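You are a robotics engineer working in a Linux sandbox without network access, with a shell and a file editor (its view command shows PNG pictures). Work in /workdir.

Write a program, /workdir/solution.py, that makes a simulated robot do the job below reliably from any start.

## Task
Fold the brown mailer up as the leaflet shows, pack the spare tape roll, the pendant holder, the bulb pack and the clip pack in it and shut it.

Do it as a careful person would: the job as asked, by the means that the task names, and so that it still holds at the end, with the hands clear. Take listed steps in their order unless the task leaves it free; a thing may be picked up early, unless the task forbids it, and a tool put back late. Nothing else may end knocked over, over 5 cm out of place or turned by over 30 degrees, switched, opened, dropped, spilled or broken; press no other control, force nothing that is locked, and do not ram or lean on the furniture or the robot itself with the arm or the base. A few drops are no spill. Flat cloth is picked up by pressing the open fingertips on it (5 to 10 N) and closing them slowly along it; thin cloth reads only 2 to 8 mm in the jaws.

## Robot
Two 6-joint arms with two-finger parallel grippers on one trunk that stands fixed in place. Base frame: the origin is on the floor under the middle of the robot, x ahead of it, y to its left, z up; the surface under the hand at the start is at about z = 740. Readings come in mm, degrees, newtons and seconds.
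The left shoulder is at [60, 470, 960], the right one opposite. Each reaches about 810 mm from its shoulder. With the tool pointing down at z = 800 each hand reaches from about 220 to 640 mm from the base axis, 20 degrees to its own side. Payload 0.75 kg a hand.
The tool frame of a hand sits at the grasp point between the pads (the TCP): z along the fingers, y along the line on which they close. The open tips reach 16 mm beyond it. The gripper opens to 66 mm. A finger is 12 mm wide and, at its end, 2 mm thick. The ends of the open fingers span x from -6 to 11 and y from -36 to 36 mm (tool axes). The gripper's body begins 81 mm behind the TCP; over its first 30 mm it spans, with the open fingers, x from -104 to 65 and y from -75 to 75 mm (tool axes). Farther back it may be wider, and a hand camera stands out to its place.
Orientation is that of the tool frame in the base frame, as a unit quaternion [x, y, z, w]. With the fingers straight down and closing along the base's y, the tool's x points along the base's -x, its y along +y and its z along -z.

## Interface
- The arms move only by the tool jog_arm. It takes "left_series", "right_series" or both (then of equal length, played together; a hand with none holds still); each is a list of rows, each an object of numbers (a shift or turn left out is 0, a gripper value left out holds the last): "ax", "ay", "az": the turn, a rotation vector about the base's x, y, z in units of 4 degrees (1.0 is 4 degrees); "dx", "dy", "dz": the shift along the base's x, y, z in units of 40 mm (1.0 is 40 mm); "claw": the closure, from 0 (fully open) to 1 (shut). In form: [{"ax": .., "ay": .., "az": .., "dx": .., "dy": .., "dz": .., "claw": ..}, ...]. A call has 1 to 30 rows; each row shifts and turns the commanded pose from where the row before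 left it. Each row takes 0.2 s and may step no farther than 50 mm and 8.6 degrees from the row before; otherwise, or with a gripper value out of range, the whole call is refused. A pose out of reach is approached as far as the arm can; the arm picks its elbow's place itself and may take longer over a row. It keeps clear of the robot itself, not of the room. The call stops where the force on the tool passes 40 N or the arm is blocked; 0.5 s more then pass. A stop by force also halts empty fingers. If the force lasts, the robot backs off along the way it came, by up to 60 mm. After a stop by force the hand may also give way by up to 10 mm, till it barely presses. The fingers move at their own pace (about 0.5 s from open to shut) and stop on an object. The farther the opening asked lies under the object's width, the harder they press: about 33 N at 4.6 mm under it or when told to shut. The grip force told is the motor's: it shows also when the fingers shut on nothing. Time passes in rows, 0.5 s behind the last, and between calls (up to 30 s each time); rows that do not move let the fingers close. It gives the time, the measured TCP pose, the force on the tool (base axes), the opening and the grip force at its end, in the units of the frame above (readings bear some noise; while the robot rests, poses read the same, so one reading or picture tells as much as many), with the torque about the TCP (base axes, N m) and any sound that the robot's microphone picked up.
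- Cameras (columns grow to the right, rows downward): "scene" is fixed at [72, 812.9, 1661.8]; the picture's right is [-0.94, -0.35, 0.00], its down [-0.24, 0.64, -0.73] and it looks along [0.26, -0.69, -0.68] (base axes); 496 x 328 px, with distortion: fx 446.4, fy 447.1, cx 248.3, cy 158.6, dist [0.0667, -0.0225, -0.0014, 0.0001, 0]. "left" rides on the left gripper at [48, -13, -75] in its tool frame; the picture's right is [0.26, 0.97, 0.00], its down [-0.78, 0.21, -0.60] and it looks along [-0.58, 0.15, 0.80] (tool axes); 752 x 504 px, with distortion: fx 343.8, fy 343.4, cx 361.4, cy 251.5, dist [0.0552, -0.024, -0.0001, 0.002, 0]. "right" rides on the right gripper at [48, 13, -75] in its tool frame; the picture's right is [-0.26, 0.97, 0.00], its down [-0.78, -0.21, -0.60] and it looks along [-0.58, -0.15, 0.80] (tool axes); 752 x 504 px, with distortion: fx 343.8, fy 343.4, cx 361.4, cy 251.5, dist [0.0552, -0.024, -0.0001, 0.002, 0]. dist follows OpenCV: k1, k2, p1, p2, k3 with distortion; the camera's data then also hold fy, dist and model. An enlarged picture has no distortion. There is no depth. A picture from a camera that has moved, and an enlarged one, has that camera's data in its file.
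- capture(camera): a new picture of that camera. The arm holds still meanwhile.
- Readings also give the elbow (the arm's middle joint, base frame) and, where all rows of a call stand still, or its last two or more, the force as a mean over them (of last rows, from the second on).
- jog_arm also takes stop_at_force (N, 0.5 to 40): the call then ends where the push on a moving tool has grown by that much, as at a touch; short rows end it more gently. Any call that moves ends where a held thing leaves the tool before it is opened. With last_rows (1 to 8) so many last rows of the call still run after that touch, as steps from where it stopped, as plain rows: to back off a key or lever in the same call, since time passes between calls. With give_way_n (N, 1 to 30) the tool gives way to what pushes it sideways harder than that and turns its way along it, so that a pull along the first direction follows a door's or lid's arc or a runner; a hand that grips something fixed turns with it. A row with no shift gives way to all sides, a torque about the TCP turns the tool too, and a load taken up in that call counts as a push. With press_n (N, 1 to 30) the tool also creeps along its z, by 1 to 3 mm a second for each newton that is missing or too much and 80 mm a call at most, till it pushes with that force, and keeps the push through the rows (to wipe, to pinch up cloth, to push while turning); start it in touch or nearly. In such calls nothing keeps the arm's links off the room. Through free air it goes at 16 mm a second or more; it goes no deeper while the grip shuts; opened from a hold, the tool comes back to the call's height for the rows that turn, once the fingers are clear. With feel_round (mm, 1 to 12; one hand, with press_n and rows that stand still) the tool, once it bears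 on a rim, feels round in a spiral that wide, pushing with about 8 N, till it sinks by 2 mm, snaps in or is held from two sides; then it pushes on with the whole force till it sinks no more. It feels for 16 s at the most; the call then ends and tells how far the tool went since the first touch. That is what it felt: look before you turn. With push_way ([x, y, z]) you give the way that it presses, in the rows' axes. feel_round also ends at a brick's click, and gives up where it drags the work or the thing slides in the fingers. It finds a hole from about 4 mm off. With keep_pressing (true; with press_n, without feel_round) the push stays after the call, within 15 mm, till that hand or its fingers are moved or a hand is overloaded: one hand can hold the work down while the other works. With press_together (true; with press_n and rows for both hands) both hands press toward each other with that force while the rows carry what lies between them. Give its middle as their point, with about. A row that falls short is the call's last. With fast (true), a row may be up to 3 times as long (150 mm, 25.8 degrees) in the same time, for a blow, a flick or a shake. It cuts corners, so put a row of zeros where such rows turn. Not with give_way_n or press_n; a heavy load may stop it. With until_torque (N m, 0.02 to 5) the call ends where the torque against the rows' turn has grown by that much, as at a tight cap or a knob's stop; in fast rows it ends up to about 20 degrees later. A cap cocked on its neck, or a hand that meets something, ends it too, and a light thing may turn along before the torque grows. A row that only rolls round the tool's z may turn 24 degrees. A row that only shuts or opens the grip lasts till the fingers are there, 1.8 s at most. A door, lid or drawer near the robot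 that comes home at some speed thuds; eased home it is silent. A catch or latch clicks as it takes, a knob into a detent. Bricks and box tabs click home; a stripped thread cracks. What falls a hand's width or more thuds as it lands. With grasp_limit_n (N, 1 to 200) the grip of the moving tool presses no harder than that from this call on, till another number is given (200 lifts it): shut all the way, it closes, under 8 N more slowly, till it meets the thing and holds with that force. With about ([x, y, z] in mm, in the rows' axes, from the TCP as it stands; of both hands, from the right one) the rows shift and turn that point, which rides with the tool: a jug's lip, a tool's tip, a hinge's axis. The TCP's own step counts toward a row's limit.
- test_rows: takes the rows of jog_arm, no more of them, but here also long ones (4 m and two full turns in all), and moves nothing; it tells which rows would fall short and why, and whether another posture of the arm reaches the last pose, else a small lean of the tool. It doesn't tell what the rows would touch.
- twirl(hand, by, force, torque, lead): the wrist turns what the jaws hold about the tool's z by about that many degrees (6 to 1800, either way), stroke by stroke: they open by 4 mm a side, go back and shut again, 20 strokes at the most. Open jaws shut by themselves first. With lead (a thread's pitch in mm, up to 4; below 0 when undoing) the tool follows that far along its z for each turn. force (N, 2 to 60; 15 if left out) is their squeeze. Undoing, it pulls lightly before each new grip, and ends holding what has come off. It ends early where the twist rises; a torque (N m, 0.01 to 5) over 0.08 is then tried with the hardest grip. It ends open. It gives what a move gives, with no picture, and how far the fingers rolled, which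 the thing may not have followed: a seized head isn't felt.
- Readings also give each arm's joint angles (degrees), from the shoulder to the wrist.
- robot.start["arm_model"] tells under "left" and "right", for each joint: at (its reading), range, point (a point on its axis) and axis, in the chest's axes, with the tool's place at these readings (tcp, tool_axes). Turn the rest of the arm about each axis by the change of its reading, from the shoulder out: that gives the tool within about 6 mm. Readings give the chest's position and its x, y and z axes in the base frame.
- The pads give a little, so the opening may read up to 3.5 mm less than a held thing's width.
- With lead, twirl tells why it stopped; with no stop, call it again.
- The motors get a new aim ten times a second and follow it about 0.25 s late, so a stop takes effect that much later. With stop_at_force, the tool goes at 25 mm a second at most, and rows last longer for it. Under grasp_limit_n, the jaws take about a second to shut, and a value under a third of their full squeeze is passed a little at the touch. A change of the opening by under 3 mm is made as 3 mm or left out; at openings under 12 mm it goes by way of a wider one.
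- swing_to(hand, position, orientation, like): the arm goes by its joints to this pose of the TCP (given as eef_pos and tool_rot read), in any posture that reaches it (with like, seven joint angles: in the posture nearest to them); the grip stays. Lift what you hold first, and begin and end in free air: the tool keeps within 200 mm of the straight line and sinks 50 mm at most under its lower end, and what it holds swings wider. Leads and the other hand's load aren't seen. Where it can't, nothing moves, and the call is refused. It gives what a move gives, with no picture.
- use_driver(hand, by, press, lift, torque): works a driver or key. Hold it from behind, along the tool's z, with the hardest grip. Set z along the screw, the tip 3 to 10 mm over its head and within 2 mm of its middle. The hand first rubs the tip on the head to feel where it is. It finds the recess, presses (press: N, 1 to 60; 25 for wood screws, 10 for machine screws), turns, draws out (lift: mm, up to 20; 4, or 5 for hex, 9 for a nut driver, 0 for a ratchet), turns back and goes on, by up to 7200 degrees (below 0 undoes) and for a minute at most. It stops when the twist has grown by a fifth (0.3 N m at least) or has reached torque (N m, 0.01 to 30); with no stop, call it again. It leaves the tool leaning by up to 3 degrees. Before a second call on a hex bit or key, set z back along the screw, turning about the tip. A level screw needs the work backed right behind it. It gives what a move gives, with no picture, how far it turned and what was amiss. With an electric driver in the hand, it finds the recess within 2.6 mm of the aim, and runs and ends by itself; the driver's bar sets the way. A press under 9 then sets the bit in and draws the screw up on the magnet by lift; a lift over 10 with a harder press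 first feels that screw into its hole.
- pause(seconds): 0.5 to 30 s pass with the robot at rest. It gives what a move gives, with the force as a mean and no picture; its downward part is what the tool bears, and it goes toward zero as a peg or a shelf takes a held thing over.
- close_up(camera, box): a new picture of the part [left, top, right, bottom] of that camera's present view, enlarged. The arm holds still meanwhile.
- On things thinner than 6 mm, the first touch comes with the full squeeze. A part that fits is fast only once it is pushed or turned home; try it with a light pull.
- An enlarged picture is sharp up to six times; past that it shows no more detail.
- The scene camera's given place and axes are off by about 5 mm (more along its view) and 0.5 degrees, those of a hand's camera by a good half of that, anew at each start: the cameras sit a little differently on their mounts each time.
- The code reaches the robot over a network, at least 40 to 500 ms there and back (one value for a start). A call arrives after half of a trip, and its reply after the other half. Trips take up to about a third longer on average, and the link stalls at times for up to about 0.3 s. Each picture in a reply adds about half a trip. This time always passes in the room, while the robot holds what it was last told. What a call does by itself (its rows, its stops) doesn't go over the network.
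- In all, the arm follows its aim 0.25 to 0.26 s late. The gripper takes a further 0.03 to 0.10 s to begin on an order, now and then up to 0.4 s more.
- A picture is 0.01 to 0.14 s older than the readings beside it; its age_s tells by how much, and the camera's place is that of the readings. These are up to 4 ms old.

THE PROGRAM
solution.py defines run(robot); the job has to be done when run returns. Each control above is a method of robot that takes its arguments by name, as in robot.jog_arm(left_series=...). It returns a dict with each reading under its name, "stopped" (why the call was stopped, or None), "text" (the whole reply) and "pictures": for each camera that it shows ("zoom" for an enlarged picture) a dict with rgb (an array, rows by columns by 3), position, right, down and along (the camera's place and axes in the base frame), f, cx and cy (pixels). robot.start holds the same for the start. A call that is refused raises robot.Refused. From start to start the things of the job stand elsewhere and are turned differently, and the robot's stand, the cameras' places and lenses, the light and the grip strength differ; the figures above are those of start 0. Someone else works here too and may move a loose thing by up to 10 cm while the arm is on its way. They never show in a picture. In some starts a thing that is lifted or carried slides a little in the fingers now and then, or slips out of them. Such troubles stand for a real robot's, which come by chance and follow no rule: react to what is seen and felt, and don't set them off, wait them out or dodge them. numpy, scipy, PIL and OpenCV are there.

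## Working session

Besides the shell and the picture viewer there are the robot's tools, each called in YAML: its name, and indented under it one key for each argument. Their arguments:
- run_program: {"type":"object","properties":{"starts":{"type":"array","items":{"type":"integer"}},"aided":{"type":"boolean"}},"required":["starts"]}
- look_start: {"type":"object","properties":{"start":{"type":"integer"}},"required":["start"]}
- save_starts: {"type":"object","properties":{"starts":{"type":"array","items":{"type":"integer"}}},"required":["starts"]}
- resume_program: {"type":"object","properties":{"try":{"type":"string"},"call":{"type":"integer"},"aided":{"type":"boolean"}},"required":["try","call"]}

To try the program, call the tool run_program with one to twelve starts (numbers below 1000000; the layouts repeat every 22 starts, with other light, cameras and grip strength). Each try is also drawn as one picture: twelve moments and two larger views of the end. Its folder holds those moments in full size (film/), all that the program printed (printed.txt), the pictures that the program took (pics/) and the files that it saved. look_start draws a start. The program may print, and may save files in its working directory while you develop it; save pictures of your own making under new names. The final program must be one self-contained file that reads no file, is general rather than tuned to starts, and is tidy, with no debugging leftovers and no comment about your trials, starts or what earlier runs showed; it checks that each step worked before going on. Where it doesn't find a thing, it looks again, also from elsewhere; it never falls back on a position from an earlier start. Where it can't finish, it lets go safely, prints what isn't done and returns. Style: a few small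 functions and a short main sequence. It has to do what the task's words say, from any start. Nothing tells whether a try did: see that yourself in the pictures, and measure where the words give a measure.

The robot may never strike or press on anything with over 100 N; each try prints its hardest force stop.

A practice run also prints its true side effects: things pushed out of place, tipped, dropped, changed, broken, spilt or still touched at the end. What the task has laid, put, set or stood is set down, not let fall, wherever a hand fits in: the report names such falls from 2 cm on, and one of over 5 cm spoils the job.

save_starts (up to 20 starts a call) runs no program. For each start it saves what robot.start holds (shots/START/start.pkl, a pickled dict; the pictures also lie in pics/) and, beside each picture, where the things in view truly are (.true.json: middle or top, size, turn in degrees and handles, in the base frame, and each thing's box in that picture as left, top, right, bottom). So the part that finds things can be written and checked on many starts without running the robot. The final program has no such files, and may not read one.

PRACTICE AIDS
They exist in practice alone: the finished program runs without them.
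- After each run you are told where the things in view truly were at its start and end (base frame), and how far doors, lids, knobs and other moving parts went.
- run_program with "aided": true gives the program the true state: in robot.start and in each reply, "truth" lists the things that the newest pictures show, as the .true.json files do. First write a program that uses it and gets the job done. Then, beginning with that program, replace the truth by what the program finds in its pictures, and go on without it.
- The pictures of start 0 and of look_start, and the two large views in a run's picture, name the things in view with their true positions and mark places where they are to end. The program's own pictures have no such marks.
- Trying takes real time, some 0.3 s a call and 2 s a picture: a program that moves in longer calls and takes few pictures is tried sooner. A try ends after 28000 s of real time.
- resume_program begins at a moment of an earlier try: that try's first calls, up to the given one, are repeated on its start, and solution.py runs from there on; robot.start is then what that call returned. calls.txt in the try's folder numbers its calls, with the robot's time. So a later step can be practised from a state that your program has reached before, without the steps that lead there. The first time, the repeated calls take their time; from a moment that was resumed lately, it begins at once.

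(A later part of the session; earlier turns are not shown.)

```bash
cd /workdir && sed -n 520,950p solution.py
```

```text
    J = np.column_stack([(miss(x + d * 0.1) - miss(x))[good] / 0.1 for d in np.eye(6)])
    return dict(x=x, cam=shifted(pic, x), cov=np.linalg.inv(J.T @ J / 0.8 + 1e-4 * np.eye(6)))


def fit_arm(arm, views):
    """The errors of the arm and of the camera mount that explain where the hand's camera was found."""
    spread = np.r_[1.7, 1.5, 1.5, 3, 2, 3, 14, 14, 3, 2, 2, .4, .4, 3, 3, 3, 1.6, 1.6, 1.6]
    weights = [np.linalg.inv(np.linalg.cholesky(m['cov'] + np.diag([.25] * 3 + [.4] * 3))) for _, m in views]

    def miss(x):
        chain, out = Chain(arm.model, arm.chest, x[:13]), [x / spread]
        for (pic, match), w in zip(views, weights):
            p, R = hand_camera(chain, x[13:], pic)
            out.append(w @ np.r_[match['cam'][0] - p, logr(match['cam'][1] @ R.T) * 300])
        return np.concatenate(out)

    fit = least_squares(miss, np.zeros(19), loss='soft_l1', f_scale=2)
    arm.true, arm.mount = Chain(arm.model, arm.chest, fit.x[:13]), fit.x[13:]
    return np.sqrt(np.mean(fit.fun[19:] ** 2))


def calibrate(rig, arm, box):
    """Looks at the flat blank from several postures to learn where this hand truly is; tells whether they agree."""
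    views, misfit, s = [], 0, arm.side
    for az, tilt, roll, x, y, height in VIEWPOINTS:
        R = aim(az * s, tilt, roll * s)
        sight = R @ unit([-0.25, 0, 1])
        p = box.at(0, 0, 3) + [x, y * s, 0] + sight / sight[2] * height
        try:
            rig.swing(arm, p, R)
        except Failed:
            continue
        pic = rig.picture(arm.name)
        match = match_outline(pic, box.pose, (50, 40, 30, 20, 12, 8, 5, 3, 3)[3 * (len(views) > 2):])
        if match:
            views.append((pic, match))
            misfit = fit_arm(arm, views)
    park(rig, arm)
    return len(views) > 4 and misfit < 1.5


# ---------------------------------------------------------------- following the mailer in pictures

def panel_rims(step=5):
    """Points on the panels' rims (panel, u, v, outward normal), and a raster of each panel."""
    rims, rasters = [], np.zeros((len(PANELS), 600, 600), np.uint8)
    for k, (*_, outline) in enumerate(PANELS.values()):
        poly = np.float32(outline)
        cv2.fillPoly(rasters[k], [np.int32((poly[:, ::-1] + 300) * 16)], 1, shift=4)
        for a, b in zip(poly, np.roll(poly, -1, 0)):
            n = int(round(np.linalg.norm(b - a) / step))
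            out = np.array([b[1] - a[1], a[0] - b[0]]) * np.sign(cv2.contourArea(poly, True))
            rims += [np.r_[k, a + (b - a) * (i + .5) / n, unit(out)] for i in range(n)]
    return np.array(rims), rasters


RIMS, RASTERS = panel_rims()


def warmth(rgb):
    """Above 0.12 on card, about 0 on grey and black things, below 0 on the table."""
    r, _, b = rgb.astype(np.float32).transpose(2, 0, 1)
    return (r - b) / (r + b + 20)


def prepare(pic):
    """Adds the filtered pictures that the edges of the card are looked for in."""
    rgb = cv2.GaussianBlur(pic['rgb'].astype(np.float32), (0, 0), 0.8)
    warm = warmth(rgb)
    pic['maps'] = np.dstack([warm, rgb[..., 0] - rgb[..., 2], np.log(rgb[..., 0] + 8)])
    pic['card'] = cv2.resize(np.clip((warm - 0.05) / 0.1, -1, 1) * (np.abs(warm - 0.04) > 0.08), None, fx=.5, fy=.5)
    return pic


def stacked(box):
    return (np.array(part) for part in zip(*box.frames().values()))


def first_hit(R, t, eye, points):
    """The panel that each ray from eye through a point meets first (-1: none), and where (1: at the point)."""
    origin, rays = np.einsum('kj,kji->ki', eye - t, R)[:, None], (points - eye) @ R
    s = -origin[..., 2] / (rays[..., 2] + 1e-9)
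    at = np.clip(origin[..., :2] + s[..., None] * rays[..., :2] + 300.5, 0, 599).astype(int)
    s = np.where((RASTERS[np.arange(len(R))[:, None], at[..., 0], at[..., 1]] > 0) & (s > 0), s, 99)
    return np.where(s.min(0) < 99, s.argmin(0), -1), s.min(0)


def visible_edges(box, pic):
    """The rim points that show as edges: panel, place on it, pixel, normal, and whether the table lies beyond."""
    R, t = stacked(box)
    k = RIMS[:, 0].astype(int)
    place, out, normal = np.c_[RIMS[:, 1:3], 0 * k], np.einsum('nij,nj->ni', R[k, :, :2], RIMS[:, 3:]), R[k, :, 2]
    mid = np.einsum('nij,nj->ni', R[k], place) + t[k]
    across = np.cross(np.cross(normal, out), mid - pic['p'])
    across *= (np.sign((across * out).sum(1)) / np.linalg.norm(across, axis=1))[:, None]
    place[:, 2] = 1.5 * np.sign((across * normal).sum(1))
    rim = mid + normal * place[:, 2:]
    beyond, depth = first_hit(R, t, pic['p'], np.vstack([mid - out, rim + 3 * across]))
    beyond, pixel = beyond[len(k):], project(pic, rim)
    way = (project(pic, rim + np.cross(normal, out)) - pixel)[:, ::-1] * [1, -1]
    length = np.linalg.norm(way, axis=1) * np.linalg.norm(rim - pic['p'], axis=1) / pic['f']
    outwards = np.sign(((project(pic, rim + across) - pixel) * way).sum(1))
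    way *= (outwards / (np.linalg.norm(way, axis=1) + 1e-9))[:, None]
    ok = (depth.reshape(2, -1).min(0) > 0.985) & (length > 0.35)
    ok &= (beyond < 0) | (np.abs((R[beyond, :, 2] * normal).sum(1)) < 0.8)
    ok &= (pixel > 4).all(1) & (pixel < np.array(pic['rgb'].shape[1::-1]) - 5).all(1)
    ok &= (rim - pic['p']) @ pic['R'][:, 2] > 0.55 * np.linalg.norm(rim - pic['p'], axis=1)
    return k[ok], place[ok], pixel[ok], way[ok], beyond[ok] < 0


def edge_strength(pic, pixel, way, outer, radius):
    """How much like the expected edge the picture looks, at steps of half a pixel along each normal."""
    s = np.arange(-radius - 2, radius + 2.1, 0.5)
    at = np.float32(pixel[:, None] + s[None, :, None] * way[:, None])
    samples = cv2.remap(pic['maps'], at, None, cv2.INTER_LINEAR, borderMode=cv2.BORDER_REPLICATE)
    warm, red, light = samples.transpose(2, 0, 1)
    slope = red[:, 2:-6] - red[:, 6:-2]
    to_table = np.clip((warm[:, :-8] - warm[:, 8:] - 0.2) / 0.08, 0, 1) * (warm[:, 8:] < -0.04)
    on_card = np.minimum(warm[:, :-8], warm[:, 8:]) > 0.1
    return s[4:-4], np.where(outer[:, None], to_table * slope / (np.abs(slope) + 20),
                             on_card * np.tanh(np.abs(light[:, 2:-6] - light[:, 6:-2]) / 0.35))


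def match_edges(box, pic, radius):
    """The visible rim points and the pixels at which the picture shows them."""
    k, place, pixel, way, outer = visible_edges(box, pic)
    if len(k) == 0:
        return k, place, pixel, way, outer
    s, strength = edge_strength(pic, pixel, way, outer, radius)
    i, j = np.arange(len(k)), np.argmax(strength * (1 - 0.3 * np.abs(s) / radius), 1)
    a, b, c = (strength[i, np.clip(j + d, 0, len(s) - 1)] for d in (-1, 0, 1))
    shift = s[j] + 0.25 * np.clip((a - c) / np.minimum(a - 2 * b + c, -1e-6), -2, 2)
    ok = (b > 0.25) & (outer | (radius < 6))
    return k[ok], place[ok], (pixel + shift[:, None] * way)[ok], way[ok], outer[ok]


def overlap(box, pics):
    """How well the mailer's shadow in the pictures covers card and spares the table, in pixels."""
    total = 0
    polys = [np.c_[PANELS[name][3]] @ R[:, :2].T + t for name, (R, t) in box.frames().items()]
    for pic in pics:
        mask = np.zeros(pic['card'].shape, np.uint8)
        for poly in np.split(project(pic, np.vstack(polys)), np.cumsum([len(p) for p in polys])[:-1]):
            cv2.fillPoly(mask, [np.int32(poly * 8 - 4)], 1, shift=4)
        total += 4 * pic['card'][mask > 0].sum()
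    return total


def agreement(box, pics):
    """The overlap, plus a reward for edges that lie where the pictures show some."""
    total = overlap(box, pics)
    for pic in pics:
        _, _, pixel, way, outer = visible_edges(box, pic)
        if len(outer):
            total += 40 * (edge_strength(pic, pixel, way, outer, 1.5)[1].max(1) - 0.3).sum()
    return total


def find_pose(box, pics, steps=(24, 12, 6, 3)):
    """Shifts and turns the model till it overlaps the card best."""
    best = overlap(box, pics)
    for step in steps:
        for _ in range(8):
            tried = [box.moved(way * step) for way in np.vstack([np.diag([1, 1, .4]), -np.diag([1, 1, .4])])]
            scores = [overlap(other, pics) for other in tried]
            if max(scores) <= best:
                break
            best, box.pose = max(scores), tried[np.argmax(scores)].pose


def find_angles(box, pics, ranges):
    """Tries each crease through its range."""
    for name, (low, high) in ranges.items():
        score = lambda a: agreement(box.moved(0, **{name: a}), pics) - abs(a - box.angles[name])
        box.angles[name] = max(np.arange(low, high + 1, 1.5 if name in ('back', 'lid') else 3), key=score)


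def refine(box, pics, loose, radii):
    """Fits pose and creases to the edges; gives how many rim points lie on an edge."""
    names = list(PANELS)[1:]
    first = np.r_[box.pose, [box.angles[n] for n in names]]
    spread = np.r_[30, 30, 10, [8 if n in loose else 0.6 if abs(box.angles[n]) < 3 else 1.5 for n in names]]
    x = first.copy()

    def misses(x, matches):
        R, t = stacked(Mailer(x[:3], dict(zip(names, x[3:]))))
        return np.concatenate([((project(pic, np.einsum('nij,nj->ni', R[k], place) + t[k]) - seen) * way).sum(1)
                               for pic, (k, place, seen, way, _) in zip(pics, matches)])

    for radius in radii:
        matches = [match_edges(box, pic, radius) for pic in pics]
        miss = misses(x, matches)
        J = np.column_stack([(misses(x + d, matches) - miss) * 10 for d in np.eye(len(x)) / 10])
        trust, step = np.concatenate([np.where(m[4], 0.3, 0.1) for m in matches]), np.zeros(len(x))
        for _ in range(5):
            w = trust / (1 + ((miss + J @ step) / max(1, radius / 4)) ** 2)
            prior = spread ** -2. / (1 + ((x + step - first) / spread / 3) ** 2)
            step = -np.linalg.solve(J.T @ (J * w[:, None]) + np.diag(prior), J.T @ (w * miss) + prior * (x - first))
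        x += step
        box.pose = x[:3].copy()
        box.angles.update(zip(names, x[3:]))
    return (np.abs(miss + J @ step) < 1.5).sum()


def track(box, pics, **ranges):
    """Updates the model from pictures; the creases named may be anywhere in their ranges."""
    find_pose(box, pics)
    refine(box, pics, (), (8, 5))
    if ranges:
        for _ in range(2):
            find_angles(box, pics, ranges)
            find_pose(box, pics, (6, 3))
            refine(box, pics, ranges, (8, 5, 4))
        find_angles(box, pics, ranges)
    return refine(box, pics, ranges, (3, 3, 3))


# ---------------------------------------------------------------- finding things

def turned(*rings):
    """Points on a round thing, from (diameter, height) rings."""
    a = np.linspace(0, 2 * np.pi, 32, endpoint=False)
    return np.vstack([np.c_[d / 2 * np.cos(a), d / 2 * np.sin(a), 0 * a + z] for d, z in rings])


def block(length, width, height):
    return np.array([(x * length / 2, y * width / 2, z) for x in (-1, 1) for y in (-1, 1) for z in (0, height)])


SHAPES = {'tape roll': turned((49, 0), (49, 17)), 'pendant holder': turned((38, 0), (38, 4), (31, 23), (12, 32)),
          'bulb pack': block(56, 30, 30), 'clip pack': block(50, 36, 22)}


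def item_masks(rgb, name):
    """The pixels of the item's own colour, and these together with the white of a label."""
    r, g, b = cv2.GaussianBlur(rgb.astype(np.float32), (0, 0), 0.7).transpose(2, 0, 1)
    level = np.median(g[g > 1.2 * r]) if (g > 1.2 * r).any() else 110
    own = {'tape roll': (r > 1.25 * g + 4) & (r - g > 2.5 * (g - b)), 'bulb pack': (b > 1.17 * g + 2) & (b > 1.4 * r),
           'clip pack': (g > 2.2 * b + 4) & (r > 0.95 * g) & (r < 1.45 * g),
           'pendant holder': (g < 0.6 * level) & (g < 1.12 * r + 2) & (r < 1.25 * b + 5)}[name]
    white = (r > 1.15 * level) & (b > 0.8 * r) & ('pack' in name)
    return own, cv2.morphologyEx(np.uint8(own | white), cv2.MORPH_CLOSE, np.ones((5, 5)))


def below(pic, pixel, z):
    """Where the ray through a pixel is at a height over the table."""
    ray = pic['R'] @ [(pixel[0] - pic['cx']) / pic['f'], (pixel[1] - pic['cy']) / pic['f'], 1]
    return pic['p'] + ray * (TABLE + z - pic['p'][2]) / min(ray[2], -1e-3)


def fit_item(pic, name, outline):
    """The pose at which the item's shape fills an outline best, and by how many mm it misses."""
    a = np.linspace(0, 2 * np.pi, 24, endpoint=False)
    ways, shape = np.array([np.cos(a), np.sin(a)]), SHAPES[name]
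    extent, p = (outline @ ways).max(0) + 0.5, below(pic, outline.mean(0), shape[:, 2].mean())
    scale = np.linalg.norm(p - pic['p']) / pic['f']

    def miss(pose):
        points = on_table(pose, shape, TABLE) + shape * Z
        return np.r_[((project(pic, points) @ ways).max(0) - extent) * scale, pose[2] * 1e-4]

    turns = (-60, 0, 60) if 'pack' in name else (0,)
    fit = min((least_squares(miss, [*p[:2], turn], loss='soft_l1') for turn in turns), key=lambda fit: fit.cost)
    return fit.x, np.sqrt(np.mean(fit.fun ** 2)) - 0.5 * scale


def find_item(pic, name):
    """The item's (x, y, turn), or None if the picture does not show the whole of it."""
    own, mask = item_masks(pic['rgb'], name)
    best, least = None, 2.5
    for outline in cv2.findContours(mask, cv2.RETR_EXTERNAL, cv2.CHAIN_APPROX_NONE)[0]:
        (x, y, w, h), outline = cv2.boundingRect(outline), outline[:, 0].astype(float)
        p = below(pic, outline.mean(0), 15)
        size = max(w, h) * np.linalg.norm(p - pic['p']) / pic['f']
        if 25 < size < 130 and 200 < p[0] < 680 and abs(p[1]) < 650 and own[y:y + h, x:x + w].mean() > 0.12:
            pose, miss = fit_item(pic, name, outline)
            patch = pic['rgb'][max(y - 6, 0):y + h + 6, max(x - 6, 0):x + w + 6]
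            ground = (patch[..., 1] > 1.1 * patch[..., 0]) | card_mask(patch)
            if miss < least and np.r_[ground[0], ground[-1], ground[:, 0], ground[:, -1]].mean() > 0.5:
                best, least = pose, miss
    return best


def shows_inside(pic, box, name):
    """Whether the item is seen through the opening of the mailer."""
    own = cv2.morphologyEx(np.uint8(item_masks(pic['rgb'], name)[0]), cv2.MORPH_OPEN, np.ones((3, 3)))
    _, _, stats, centres = cv2.connectedComponentsWithStats(own)
    areas = stats[1:, 4] * (np.linalg.norm(pic['p'] - box.at(0, 0, 20)) / pic['f']) ** 2
    return any(150 < area < 4000 and (np.abs(box.local(below(pic, centre, 58))[:2]) < [53, 83]).all()
               for area, centre in zip(areas, centres[1:]))


def find_blank(pic):
    """The flat blank, as a picture of the whole table shows it."""
    _, labels, stats, centres = cv2.connectedComponentsWithStats(np.uint8(card_mask(pic['rgb'])))
    spots = [(stat[4], below(pic, centre, 0)) for stat, centre in zip(stats[1:], centres[1:])]
    spots = [p for _, p in sorted(spots, key=lambda spot: -spot[0]) if 200 < p[0] < 620 and abs(p[1]) < 450]
    guesses = [Mailer([*(p - rot(Z, yaw) @ X * 45)[:2], yaw]) for p in spots[:1] for yaw in range(-150, 181, 30)]
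    for box in guesses:
        find_pose(box, [prepare(pic)])
    box = max(guesses, key=lambda box: overlap(box, [pic]), default=None)
    if box and refine(box, [pic], (), (5, 4, 3, 3)) > 80:
        return Mailer(box.pose)


# ---------------------------------------------------------------- small moves
# A pose is (place, orientation[, force to exert[, opening]]) of the fingertips' middle.

def moment(length, angle):
    """About how hard a crease of that length resists at that angle, N mm."""
    return 0.017 * length * min(angle, 0.425 * angle + 7.5)


def finger(p, R, opening, way):
    """The hand's pose that puts at p the fingertip that lies towards way."""
    return p - R[:, 1] * np.sign(R[:, 1] @ way) * opening / 2, R


def touching(p, R):
    """The pose in which the lowest corner of the fingertips is at p's height."""
    return p + Z * (5.4 * abs(R[2, 0]) + 1.5 * abs(R[2, 1])), R


def lift(rig, *arms, to=130):
    """Takes the hands straight up."""
    poses = {arm: arm.pose(arm.goal) for arm in arms}
    rig.move({arm: [(p + Z, R, 0 * Z), (np.r_[p[:2], TABLE + to], R)] for arm, (p, R) in poses.items()})


def park(rig, *arms):
    for arm in arms:
        rig.swing(arm, np.array([330, 430. * arm.side, 1000]), aim(0, 0))


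def put_back(rig, arm):
    """Sets an item that is still in the grip down where it was taken."""
    source, arm.source = arm.source, None
    if source and arm.opening > 18:
        arm.halt()
        rig.resume(arm, arm.cmd[:6])
        lift(rig, arm, to=95)
        rig.move({arm: [(np.r_[source[0][:2], TABLE + 95], source[1]), source]})


def let_go(rig, arm):
    """Lifts fingers that press, or else stops pushing and opens them a little."""
    arm.pusher = np.zeros(3)
    if arm.pressing():
        return lift(rig, arm, to=arm.pose()[0][2] - TABLE + 15)
    arm.halt()
    rig.resume(arm, arm.cmd[:6])
    if arm.opening > 1:
        rig.grip([arm], min(arm.opening + 14, 66))


def back_off(rig, arm):
    p, R = arm.pose(arm.goal)
    if p[2] < TABLE + 200:
        rig.move({arm: [(p - 25 * R[:, 2] + 4 * Z, R), (p - 70 * R[:, 2] + 25 * Z, R)]})


def watch(rig, arm, further=0):
    """A picture of the work place from this hand's side."""
    rig.grip([arm], 66)
    rig.swing(arm, np.array([320, (170. + 25 * further) * arm.side, 990 + 25 * further]), aim(-72 * arm.side, 18))
    return prepare(rig.picture(arm.name))


def press(rig, poses):
    """Sets fingertips down from just above and presses with them: {arm: (p, R, force)}."""
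    rig.move({arm: [(p + 7 * Z, R)] for arm, (p, R, _) in poses.items()})
    rig.settle(*poses, tol=0.7)
    rig.move({arm: [(p - Z, R), (p - Z, R), (p - 2 * Z, R, force)] for arm, (p, R, force) in poses.items()},
             speed=40, relax=False)


def drag(rig, box, goal):
    """Slides the mailer to a pose with a fingertip on either side; the one with the longer way presses harder."""
    u = {arm: np.clip(305 - box.at(0, 120 * arm.side, 0)[0], -20, 50) for arm in rig.arms}
    spot = lambda m, arm, z=1: touching(m.at(u[arm], 120 * arm.side, z),
                                        aim(np.clip(m.pose[2], -12, 12) - 90 * arm.side, 27, -90 * arm.side))
    rig.grip(rig.arms, 0)
    for arm in rig.arms:
        rig.swing(arm, *spot(box, arm, 90))
    way = [Mailer(box.pose + (goal - box.pose) * t) for t in np.linspace(0, 1, 7)[1:]]
    far = {arm: np.linalg.norm(spot(way[-1], arm)[0] - spot(box, arm)[0]) for arm in rig.arms}
    press(rig, {arm: (*spot(box, arm, 3), -Z * (5.5 + 8 * far[arm] / sum(far.values()))) for arm in rig.arms})
    rig.move({arm: [spot(m, arm) for m in way] for arm in rig.arms}, speed=50, relax=False)
    box.pose = np.array(goal, float)
    for _ in range(6):
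        lag = {arm: (spot(box, arm)[0] - arm.pose()[0]) * [1, 1, 0] for arm in rig.arms}
        slipped = box.way(0, 1) * ((lag[rig.left] - lag[rig.right]) @ box.way(0, 1)) / 2
        lag = {arm: lag[arm] - slipped * arm.side for arm in rig.arms}
        if max(map(np.linalg.norm, lag.values())) < 3:
            break
        rig.move({arm: [(arm.pose(arm.goal)[0] + lag[arm].clip(-12, 12), spot(box, arm)[1])] for arm in rig.arms},
                 speed=20, relax=False)
    rig.move({arm: [spot(box, arm)] for arm in rig.arms})
    lift(rig, *rig.arms, to=90)


def pin(rig, box, arm, u, v, az, tilt, roll, force=14, opening=56):
    """Holds the base down with both fingertips."""
    p, R = touching(*box.hand(arm, u, v, 3, az, tilt, roll))
    rig.grip([arm], opening)
    rig.swing(arm, p + box.way(-25, 50 * arm.side, 110), R)
    rig.move({arm: [(p + box.way(-10, 0, 70), R)]})
    press(rig, {arm: (p, R, -force * Z)})


def unpin(rig, box, arm, up=70):
    p, R = arm.pose(arm.goal)
    rig.move({arm: [(p + Z, R, 0 * Z), (p + box.way(-up / 7, 0, up), R),
                    (p + box.way(-20, 170 * arm.side, up + 30), R)]})


# ---------------------------------------------------------------- folding the tray

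def pinch_up(rig, box, arm, u, v, az):
    """Lifts a side flap: one fingertip holds the card down, the other bears on the cut edge, and the hand turns."""
    way = box.way(0, arm.side)
    leaning = lambda angle: rot(np.cross(way, Z), angle) @ box.aim(arm, az, 0)
    p, R = finger(box.at(u, (v + 5.5 - 66) * arm.side, 3), leaning(-2.5), 66, -way)
    holder = -Y * np.sign(R[:, 1] @ way)
    rig.grip([arm], 66)
    rig.swing(arm, p + 100 * Z, R)
    arm.pusher = holder * 25
    press(rig, {arm: (p, R, -12 * Z)})
    rig.grip([arm], 52, 7)
    (p, R), arm.pusher = arm.pose(), holder * 30
    pivot = np.r_[(p + R @ holder * arm.opening / 2)[:2], TABLE + 1]
```

```bash
cd /workdir && sed -n 950,1330p solution.py
```

```text
    pivot = np.r_[(p + R @ holder * arm.opening / 2)[:2], TABLE + 1]
    pose = lambda angle: finger(pivot, leaning(angle), 60, -way)
    turn = next((angle for angle in (36, 34, 32) if arm.reaches(*pose(angle + 1))), 29)
    rig.move({arm: [pose(a) for a in np.r_[np.linspace(-2.5, -1, 6), np.linspace(0, turn, 8)]]}, relax=False)
    p, R = pose(turn)
    arm.pusher, arm.width = np.zeros(3), 66
    rig.move({arm: [(p + 6 * Z, R, 0 * Z), (p - 12 * R[:, 2] + 20 * Z, leaning(turn * .8)), (p + 80 * Z, leaning(0))]},
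             grasp_limit_n=200)


def scoop_wall(rig, box, arm, wall, r=37):
    """Slides a finger in under a lifted ear, raises the wall with it and grips the ear."""
    s, w = arm.side, 1 if wall == 'back' else -1

    def pose(v, angle, h, opening=30, pull=0):
        R = box.aim(arm, -90, 56 - angle / 10, w * angle - 90)
        inward = box.frames(**{wall: angle})[wall][0][:, 2]
        force = inward * moment(190, angle) / r + box.way(0, s * pull)
        return *finger(box.on(wall, w * (56.5 + r), v * s, h, **{wall: angle}), R, opening, -inward), force, opening

    rig.grip([arm], 30)
    p, R, *_ = pose(151, 0, 2)
    rig.swing(arm, p + 70 * Z, R, flip=(w > 0) == (s > 0))
    for height in (3, 0):
        rig.move({arm: [(p + height * Z, R)]})
        rig.settle(arm, tol=.7)
    under = [pose(138, 0, 2), pose(124, 0, 6), pose(100, 0, 3), pose(80, 3, 1)]
    rig.move({arm: under + [pose(80, a, 0) for a in np.linspace(8, 65, 7)]}, speed=40, relax=False)
    rig.move({arm: [pose(84, 65, -1.5, 13), pose(100, 65, -1.5, 13, 1), pose(100, 65, -1.5, 0)]}, relax=False)
    if arm.opening < 1:
        raise Failed(f'the ear of the {wall} wall is not in the grip')
    return pose(100, 65, 0)[1]


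def turn_wall(rig, box, arm, other, wall, R, top=146, r=37):
    """Turns a wall far past upright by its gripped ear, so that it springs back to stand."""
    s, w = arm.side, 1 if wall == 'back' else -1
    ear = wall[0] + 'ear' + arm.letter
    back = box.frames(**{wall: 65})[wall][0].T @ -R[:, 2]
    first = np.degrees(np.arctan2(back[2], abs(back[1])))
    hold = box.frames(**{wall: 65, ear: first})[ear][0].T @ R

    def pose(angle, load=1):
        bent = np.interp(angle, [65, 100, 146], [first, -4, -32])
        turn, shift = box.frames(**{wall: angle, ear: bent})[ear]
        return turn @ [w * (56.5 + r), 98 * s, 0] + shift, turn @ hold, -Z * np.interp(angle, [100, 140], [2, 5 * load])

    rig.move({arm: [pose(72)]}, relax=False)
    unpin(rig, box, other, 20)
    pin(rig, box, other, 0, 178, -90, 30, 0)
    rig.move({arm: [pose(a) for a in np.linspace(80, top, 10)]}, speed=60, relax=False)
    rig.move({arm: [pose(a, .3) for a in np.linspace(top - 6, 82, 8)]}, speed=60, relax=False)
    p, R, _ = pose(82)
    rig.move({arm: [(p, R, 0 * Z, 40), (p, R), (p - 60 * R[:, 2], R), (p - 60 * R[:, 2] + 50 * Z, R)]})
    box.angles[wall], box.angles[ear] = 75, -8


def crease_wall(rig, box, arm, other, wall):
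    """Presses a raised wall over till it nearly lies on the base, so that it springs back to upright."""
    w, first = 1 if wall == 'back' else -1, box.angles[wall]

    def pose(angle, load=1, gap=4):
        turn, shift = box.frames(**{wall: angle})[wall]
        R = box.aim(arm, *((-130, np.interp(angle, [105, 160], [52, 18]), 30) if w > 0 else (0, 12, 180)))
        force = np.interp(angle, [first, 140, 150, 162], [0, 5, 8, 16]) * load
        return turn @ [w * (56.5 + 45), 60 * arm.side, -gap] + shift, R, turn[:, 2] * force

    rig.grip([arm], 0)
    p, R, _ = pose(first, 0, 22)
    away = box.at(100 * w, 175 * arm.side, 70), R
    rig.swing(arm, away[0] + 50 * Z, R)
    rig.move({arm: [away, (p, R)]})
    for a in np.r_[np.linspace(first, 145, 7), 150, 156, 162, 166]:
        rig.move({arm: [pose(a)]}, speed=60, relax=False)
    rig.call('pause', seconds=15)
    for a in np.linspace(160, 95, 7):
        rig.move({arm: [pose(a, .3)]}, speed=60, relax=False)
    rig.move({arm: [pose(90, 0, 30), away]})
    box.angles.update({wall: 94, wall[0] + 'earL': -45, wall[0] + 'earR': -45})
    unpin(rig, box, other, 30)


def fold_ear(rig, box, arm, wall):
    """Pushes an ear round till it nearly meets its wall, so that it springs back to square."""
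    s, w = arm.side, 1 if wall == 'back' else -1
    ear = wall[0] + 'ear' + arm.letter

    def pose(angle, reach=40, load=1, gap=6):
        turn, shift = box.frames(**{wall: min(box.angles[wall], 90), ear: angle})[ear]
        shift = shift + Z * np.interp(angle, [5, 60], [-3, 3])
        az = np.interp(angle, [40, 145], [-90, -70]) if w > 0 else np.interp(angle, [0, 50], [-102, -84])
        lean = -12 if w > 0 else np.interp(angle, [60, 140], [0, 12])
        R = rot(box.way(0, 1), lean) @ box.aim(arm, az, 47, -90)
        return turn @ [w * 73, (90 + reach) * s, -gap] + shift, R, turn[:, 2] * moment(53, max(angle, 0)) / 40 * load

    rig.grip([arm], 0)
    p, R, _ = pose(0, 32, gap=55)
    rig.swing(arm, p + box.way(0, 45 * s, 50), R)
    rig.move({arm: [(p, R), pose(0, 32, gap=35)]})
    for a in np.linspace(0, 156 if w > 0 else 152, 12):
        rig.move({arm: [pose(a)]}, speed=70, relax=False)
        if a > 20:
            arm.follows(18, 'the ear is caught')
    rig.move({arm: [pose(a, load=k) for a, k in ((125, .6), (100, .3), (75, 0), (50, 0))] + [pose(35, 75, 0)]})
    box.angles[ear] = 77
    lift(rig, arm, to=60)


def stand_wall(rig, box, arm, wall):
    """Sets a wall upright by pressing its folded ear down on the base."""
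    w = 1 if wall == 'back' else -1
    pose = lambda u, v, z: box.hand(arm, w * u, v, z, -66 if w > 0 else -84, 52, -90)
    rig.grip([arm], 0)
    rig.swing(arm, *pose(30, 130, 95))
    rig.move({arm: [pose(30, 80, 72)]})
    rig.move({arm: [pose(30, 80, 57), (*pose(22, 80, 47), -4 * Z), pose(22, 80, 47), pose(22, 80, 47)]},
             speed=20, relax=False)
    rig.move({arm: [(*pose(22, 80, 70), 0 * Z), pose(22, 130, 95)]})


ROLLING = (62, 75, 90, 105, 120, 135, 148, 160), (45, 36, 28, 20, 14, 9, 4, 0)   # how the hand leans as a side rolls


def side_pose(box, arm, outer, total, reach, gap, tilt, opening, lower=False):
    """The pose with the inner (or lower) fingertip on the back of the inner wall, the side being bent so.

    outer is the outer wall's angle, total that of the two creases above it. With no opening given, the other
    fingertip bears on the outer wall.
    """
    n, out = arm.letter, box.way(0, arm.side)
    bent = {'outer' + n: outer, 'top' + n: total / 2, 'inner' + n: total / 2}
    turn, shift = box.frames(**bent)['inner' + n]
    R = rot(out * arm.side, -np.interp(tilt, [20, 52], [24, 0])) @ box.aim(arm, -90, tilt, -90)
    p = turn @ [-4, (158.4 + reach) * arm.side, -gap] + shift
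    if opening is None:
        turned, hinge = box.frames(**bent)['outer' + n][0][:, 2], box.at(0, 93.4 * arm.side, 1.5)
        opening = min((2.6 + turned @ (p - hinge)) / np.cos(np.radians(outer + tilt - 90)), 66)
    force = turn[:, 2] * np.interp(outer + total, [20, 120, 200, 240], [0, 1.2, 1.8, 0])
    return *finger(p, R, opening, out if lower else -out), force, opening


def scoop_side(rig, box, arm):
    """Slides a finger in under the lifted inner wall and bends the side up, so that it stays off the table."""
    def pose(outer, total, reach=38, gap=1.5):
        return side_pose(box, arm, outer, total, reach, gap, 56 - outer / 3, 36, lower=True)

    rig.grip([arm], 36)
    p, R, *_ = pose(0, 0, 66, -.5)
    rig.swing(arm, p + 70 * Z, R)
    for height in (3, 0):
        rig.move({arm: [(p + height * Z, R)]})
        rig.settle(arm, tol=.7)
    under = [pose(0, 0, 52, -.5), pose(0, 0, 40, -2.5), pose(4, 12)]
    rig.move({arm: under + [pose(a, 12 + a * .6) for a in np.linspace(12, 65, 6)]}, speed=50, relax=False)
    rig.move({arm: [pose(45, 35), pose(25, 25), pose(15, 20, 50, 8), pose(15, 20, 85, 8)]})
    lift(rig, arm, to=110)
    box.angles.update({panel + arm.letter: angle for panel, angle in (('outer', 28), ('top', 8), ('inner', 14))})


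def raise_side(rig, box, arm):
    """Stands the outer wall up by pushing on the inner one; gives how far that is rolled."""
    def pose(outer, total, tilt, opening, gap=1.5, reach=35):
        return side_pose(box, arm, outer, total, reach, gap, tilt, opening)

    rig.grip([arm], 10)
    p, R, *_ = pose(20, 18, 52, 10, 20, 85)
    rig.swing(arm, p + 60 * Z, R)
    rig.move({arm: [(p, R)]})
    rig.move({arm: [pose(20, 18, 52, 10, 20, 72), pose(20, 18, 52, 10, 16), pose(32, 28, 52, 10, 4),
                    pose(50, 40, 50, 30), pose(70, 52, 48, 50), pose(86, 62, 45, 56)]}, speed=60, relax=False)
    return 62


def catch_side(rig, box, arm):
    """Takes a side that has sprung half open between the fingers and stands its outer wall up."""
    outer, top, inner = (box.angles[panel + arm.letter] for panel in ('outer', 'top', 'inner'))
    first, last = np.array([outer, top + inner, 52]), np.array([90, min(top + inner + 20, 130), 0])
    last[2] = np.interp(last[1], *ROLLING)
    poses = [side_pose(box, arm, outer, total, 35, 1.5, tilt, None)
             for outer, total, tilt in np.linspace(first, last, 6)]
    p, R, _, opening = poses[0]
    rig.grip([arm], min(opening + 16, 66))
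    rig.swing(arm, p - 75 * R[:, 2], R)
    rig.move({arm: [(p - 3 * R[:, 2], R)]})
    rig.move({arm: poses}, speed=40, relax=False)
    return last[1]


def roll_side(rig, box, arm, rolled):
    """Rolls the inner wall on over the ears while the other finger keeps the outer wall upright."""
    pose = lambda total, reach=35: side_pose(box, arm, 90, total, reach, 1.5, np.interp(total, *ROLLING), None)
    arm.follows(14, 'the side is caught')
    rig.move({arm: [pose(total) for total in range(75, 136, 15) if total > rolled]}, speed=40, relax=False)
    arm.follows(14, 'the side is caught')
    p, R, *_ = pose(160, 43)
    rig.move({arm: [pose(148, 38), (p, R, -3 * Z, 26), (p, R), (p, R)]}, speed=40, relax=False)


def latch_side(rig, box, arm):
    """Squeezes the double wall and strokes it downwards till both tabs have clicked into their slots."""
    pose = lambda reach: side_pose(box, arm, 90, 180, reach, 1.5, 0, 9)[:2]
    heard = rig.clicks
    for squeeze in (14, 17, 20, 20):
        rig.move({arm: [(*pose(33), 0 * Z, 20)]}, speed=40)
        rig.grip([arm], 0, squeeze)
        rig.call('pause', seconds=2)
        rig.move({arm: [(*pose(35), -16 * Z), (*pose(48), -16 * Z)]}, speed=4, relax=False)
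        rig.move({arm: [(*pose(48), 0 * Z)] * 2}, relax=False)
        rig.grip([arm], 20)
        if rig.clicks > heard + 1:
            break
    rig.grip([arm], 30)
    lift(rig, arm, to=100)
    box.angles.update({panel + arm.letter: 89 for panel in ('outer', 'top', 'inner', 'bear', 'fear')})
    if rig.clicks == heard:
        raise Failed('the tabs did not click')


def press_side(rig, box, arm):
    """Presses the top of a double wall down, with the fingertips' edge across it."""
    p, R = box.hand(arm, -4, 89, 62, -90, 0)
    R = rot(box.way(0, 1), -22) @ R
    rig.grip([arm], 0)
    rig.swing(arm, p + 60 * Z, R)
    press(rig, {arm: (p, R, -20 * Z)})
    rig.call('pause', seconds=3)
    arm.follows(14, 'the finger has slipped off')
    lift(rig, arm, to=100)
    box.angles.update({panel + arm.letter: 90 for panel in ('outer', 'top', 'inner')})


def hold_side(rig, box, arm, lean=24, goal=None):
    """Grips a finished side wall and, given a goal, slides the mailer there."""
    def pose():
        p, R = box.hand(arm, -4, 89.9, 36, -90, 0, -90)
        return p, rot(box.way(0, 1), -lean) @ R

    p, R = pose()
    rig.grip([arm], 30)
    rig.swing(arm, p - 95 * R[:, 2], R)
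    rig.move({arm: [(p - 45 * R[:, 2], R)]})
    rig.settle(arm)
    rig.move({arm: [(p, R)]})
    rig.grip([arm], 0, 20)
    if goal is not None:
        box.pose = goal * 1.0
        rig.move({arm: [pose()]}, speed=50, turn=20)
        rig.settle(arm)


def leave_side(rig, arm):
    rig.grip([arm], 30)
    p, R = arm.pose(arm.goal)
    rig.move({arm: [(p - 85 * R[:, 2], R)]})
    park(rig, arm)


# ---------------------------------------------------------------- folding the lid

def clamp_pose(box, arm, u, v):
    return box.hand(arm, u, v, 104, -90, 53)


def fold_wing(rig, box, arm, r=38):
    """Pushes a wing round with one finger, the other being behind the lid, and squeezes it flat on the lid."""
    wing = 'wing' + arm.letter
    back = box.local(box.on('lid', 167, 0, 0))[0]

    def pose(angle, gap=1.5):
        turn, shift = box.frames(**{wing: angle})[wing]
        u, v, _ = box.local(turn @ [177, (82.1 + r) * arm.side, -gap] + shift)
        u -= np.interp(angle, [0, 30, 65, 100], [0, 7, 7, 0])   # the lid gives way
        opening = max(back + np.interp(angle, [100, 150], [8, 2]) - u, 8)
        force = turn[:, 2] * moment(101, angle) / r * np.interp(angle, [120, 150], [1, 0])
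        return *clamp_pose(box, arm, u + opening / 2, abs(v)), force, opening

    rig.grip([arm], 8)
    p, R, *_ = pose(0, 26)
    rig.swing(arm, p - 60 * R[:, 2], R)
    rig.move({arm: [(p, R), pose(0, 12), pose(15, 5)] + [pose(a) for a in np.linspace(30, 90, 5)]},
             speed=60, relax=False)
    rig.move({arm: [pose(a) for a in np.linspace(105, 150, 4)]}, speed=50, relax=False)
    rig.move({arm: [(*clamp_pose(box, arm, back - 2, 50), 0 * Z, 0)]}, speed=30)
    rig.call('pause', seconds=1)
    p, R = clamp_pose(box, arm, back - 22, 54)
    rig.move({arm: [(p, R, 0 * Z, 66), (p, R), (p - 110 * R[:, 2], R)]})
    box.angles[wing] = 96


def fold_tuck(rig, box, arm, top=118, r=36):
    """Grips the tuck flap by its faces and turns it over its crease."""
    hold = box.frames(back=90, lid=0, tuck=0)['tuck'][0].T @ box.aim(arm, -90, 60, 180)

    def pose(angle, load=0):
        turn, shift = box.frames(tuck=angle)['tuck']
        p = turn @ [224.2 + r, 52 * arm.side, 0] + shift
        return p, turn @ hold, unit(box.on('lid', 114.5, 52 * arm.side, 0) - p) * load

    first = box.angles['tuck']
    p, R, _ = pose(first)
    rig.grip([arm], 44)
    rig.swing(arm, p - 70 * R[:, 2], R)
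    rig.move({arm: [(p, R)]})
    rig.settle(arm)
    rig.grip([arm], 0)
    rig.move({arm: [pose(a, min(a / 20, 2.5)) for a in np.linspace(first, top, 10)]}, speed=60, relax=False)
    rig.move({arm: [pose(a) for a in np.linspace(top - 10, 60, 5)]}, speed=60)
    rig.grip([arm], 30)
    p, R, _ = pose(60)
    rig.move({arm: [(p - 70 * R[:, 2], R)]})
    box.angles['tuck'] = 59


def pin_side(rig, box, arm):
    """Holds the mailer down by the top of a side wall, with the blunt corners of both fingertips."""
    p, R = touching(*box.hand(arm, 0, 89.5, 62, -90, 62))
    rig.grip([arm], 56)
    rig.swing(arm, p - 50 * R[:, 2] + 40 * Z, R)
    press(rig, {arm: (p, R, box.way(0, -1.5 * arm.side, -9))})


def shut_lid(rig, box, arm, v=50):
    """Draws the lid down by its tuck flap, bends the flap in between both fingers and pushes the lid home."""
    first, rest = box.angles['lid'], box.angles['tuck']
    ahead = box.way(1, 0)
    hand = lambda tilt, lean=22: rot(np.cross(Z, ahead), -tilt) @ box.aim(arm, -90, lean)

    def pose(lid, tuck, reach=33, opening=None, gap=3.5):
        front, rear = box.on('tuck', 224.2 + reach, v, -gap, lid=lid, tuck=tuck), box.on('lid', 196, v, -3.5, lid=lid)
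        span = rear - front
        tilt = max(np.degrees(np.arctan2(span[2], span @ ahead)), 0)
        opening = opening or np.linalg.norm(span)
        panels = box.frames(lid=lid, tuck=tuck)
        force = panels['lid'][0][:, 2] * moment(166, max(lid, 0)) / 90 + panels['tuck'][0][:, 2] * (tuck - rest) / 33
        return *finger(front, hand(tilt, np.interp(lid, [5, 45], [42, 22])), opening, -ahead), force, opening

    def on_lid(lid, tilt, opening, force):
        return *finger(box.on('lid', 196, v, -3.5, lid=lid), hand(tilt), opening, ahead), -force * Z, opening

    rig.grip([arm], 20)
    p, R, *_ = pose(first, rest, 8, 20, 14)
    rig.swing(arm, p + 40 * Z, R)
    rig.move({arm: [(p, R)]})
    rig.settle(arm)
    rig.move({arm: [pose(lid, rest + 2, 10, 20) for lid in np.linspace(first, 49, 6)]}, speed=50, relax=False)
    for poses in ([pose(50, rest + 8)], [pose(52, 85), pose(54, 100), pose(56, 116)], [pose(63, 116), pose(71, 111)],
                  [on_lid(72, 20, 50, 2), on_lid(74, 0, 56, 2)], [on_lid(82, 0, 56, 3)], [on_lid(92, 0, 56, 6)]):
        rig.move({arm: poses}, speed=30, relax=False)
        arm.follows(21, 'the lid is caught')
    box.angles.update(lid=90, tuck=90)
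    lift(rig, arm, to=130)


# ---------------------------------------------------------------- moving the items

# where the left hand looks for items from: x, y, z, tilt
LOOKOUTS = ((310, 290, 1050, -8), (430, 270, 1050, -8), (285, 450, 1000, -10), (470, 430, 1000, 0),
            (380, 110, 1040, -8))
# where each item goes: u, v, lean of the hand, height of the fingertips, width between them
SLOTS = {'tape roll': (23, 32, 28, 6, 49), 'pendant holder': (28, -36, 30, 10, 32),
         'clip pack': (-20, -32, 0, 8, 50), 'bulb pack': (-24, 30, 0, 13, 56)}


def locate(rig, places, names):
    """Searches the table for items with the hands' cameras and notes their places."""
    names = set(names)
    for x, y, z, tilt in LOOKOUTS:
        for arm in rig.arms:
            rig.grip([arm], 66)
            rig.swing(arm, np.array([x, y * arm.side, z]), aim(0, tilt))
            pic = rig.picture(arm.name)
            park(rig, arm)
            for name in list(names):
                pose = find_item(pic, name)
                if pose is not None:
                    places[name] = pose
                    names.remove(name)
            if not names:
                return
    raise Failed(f'the {" and the ".join(names)} cannot be found')
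```

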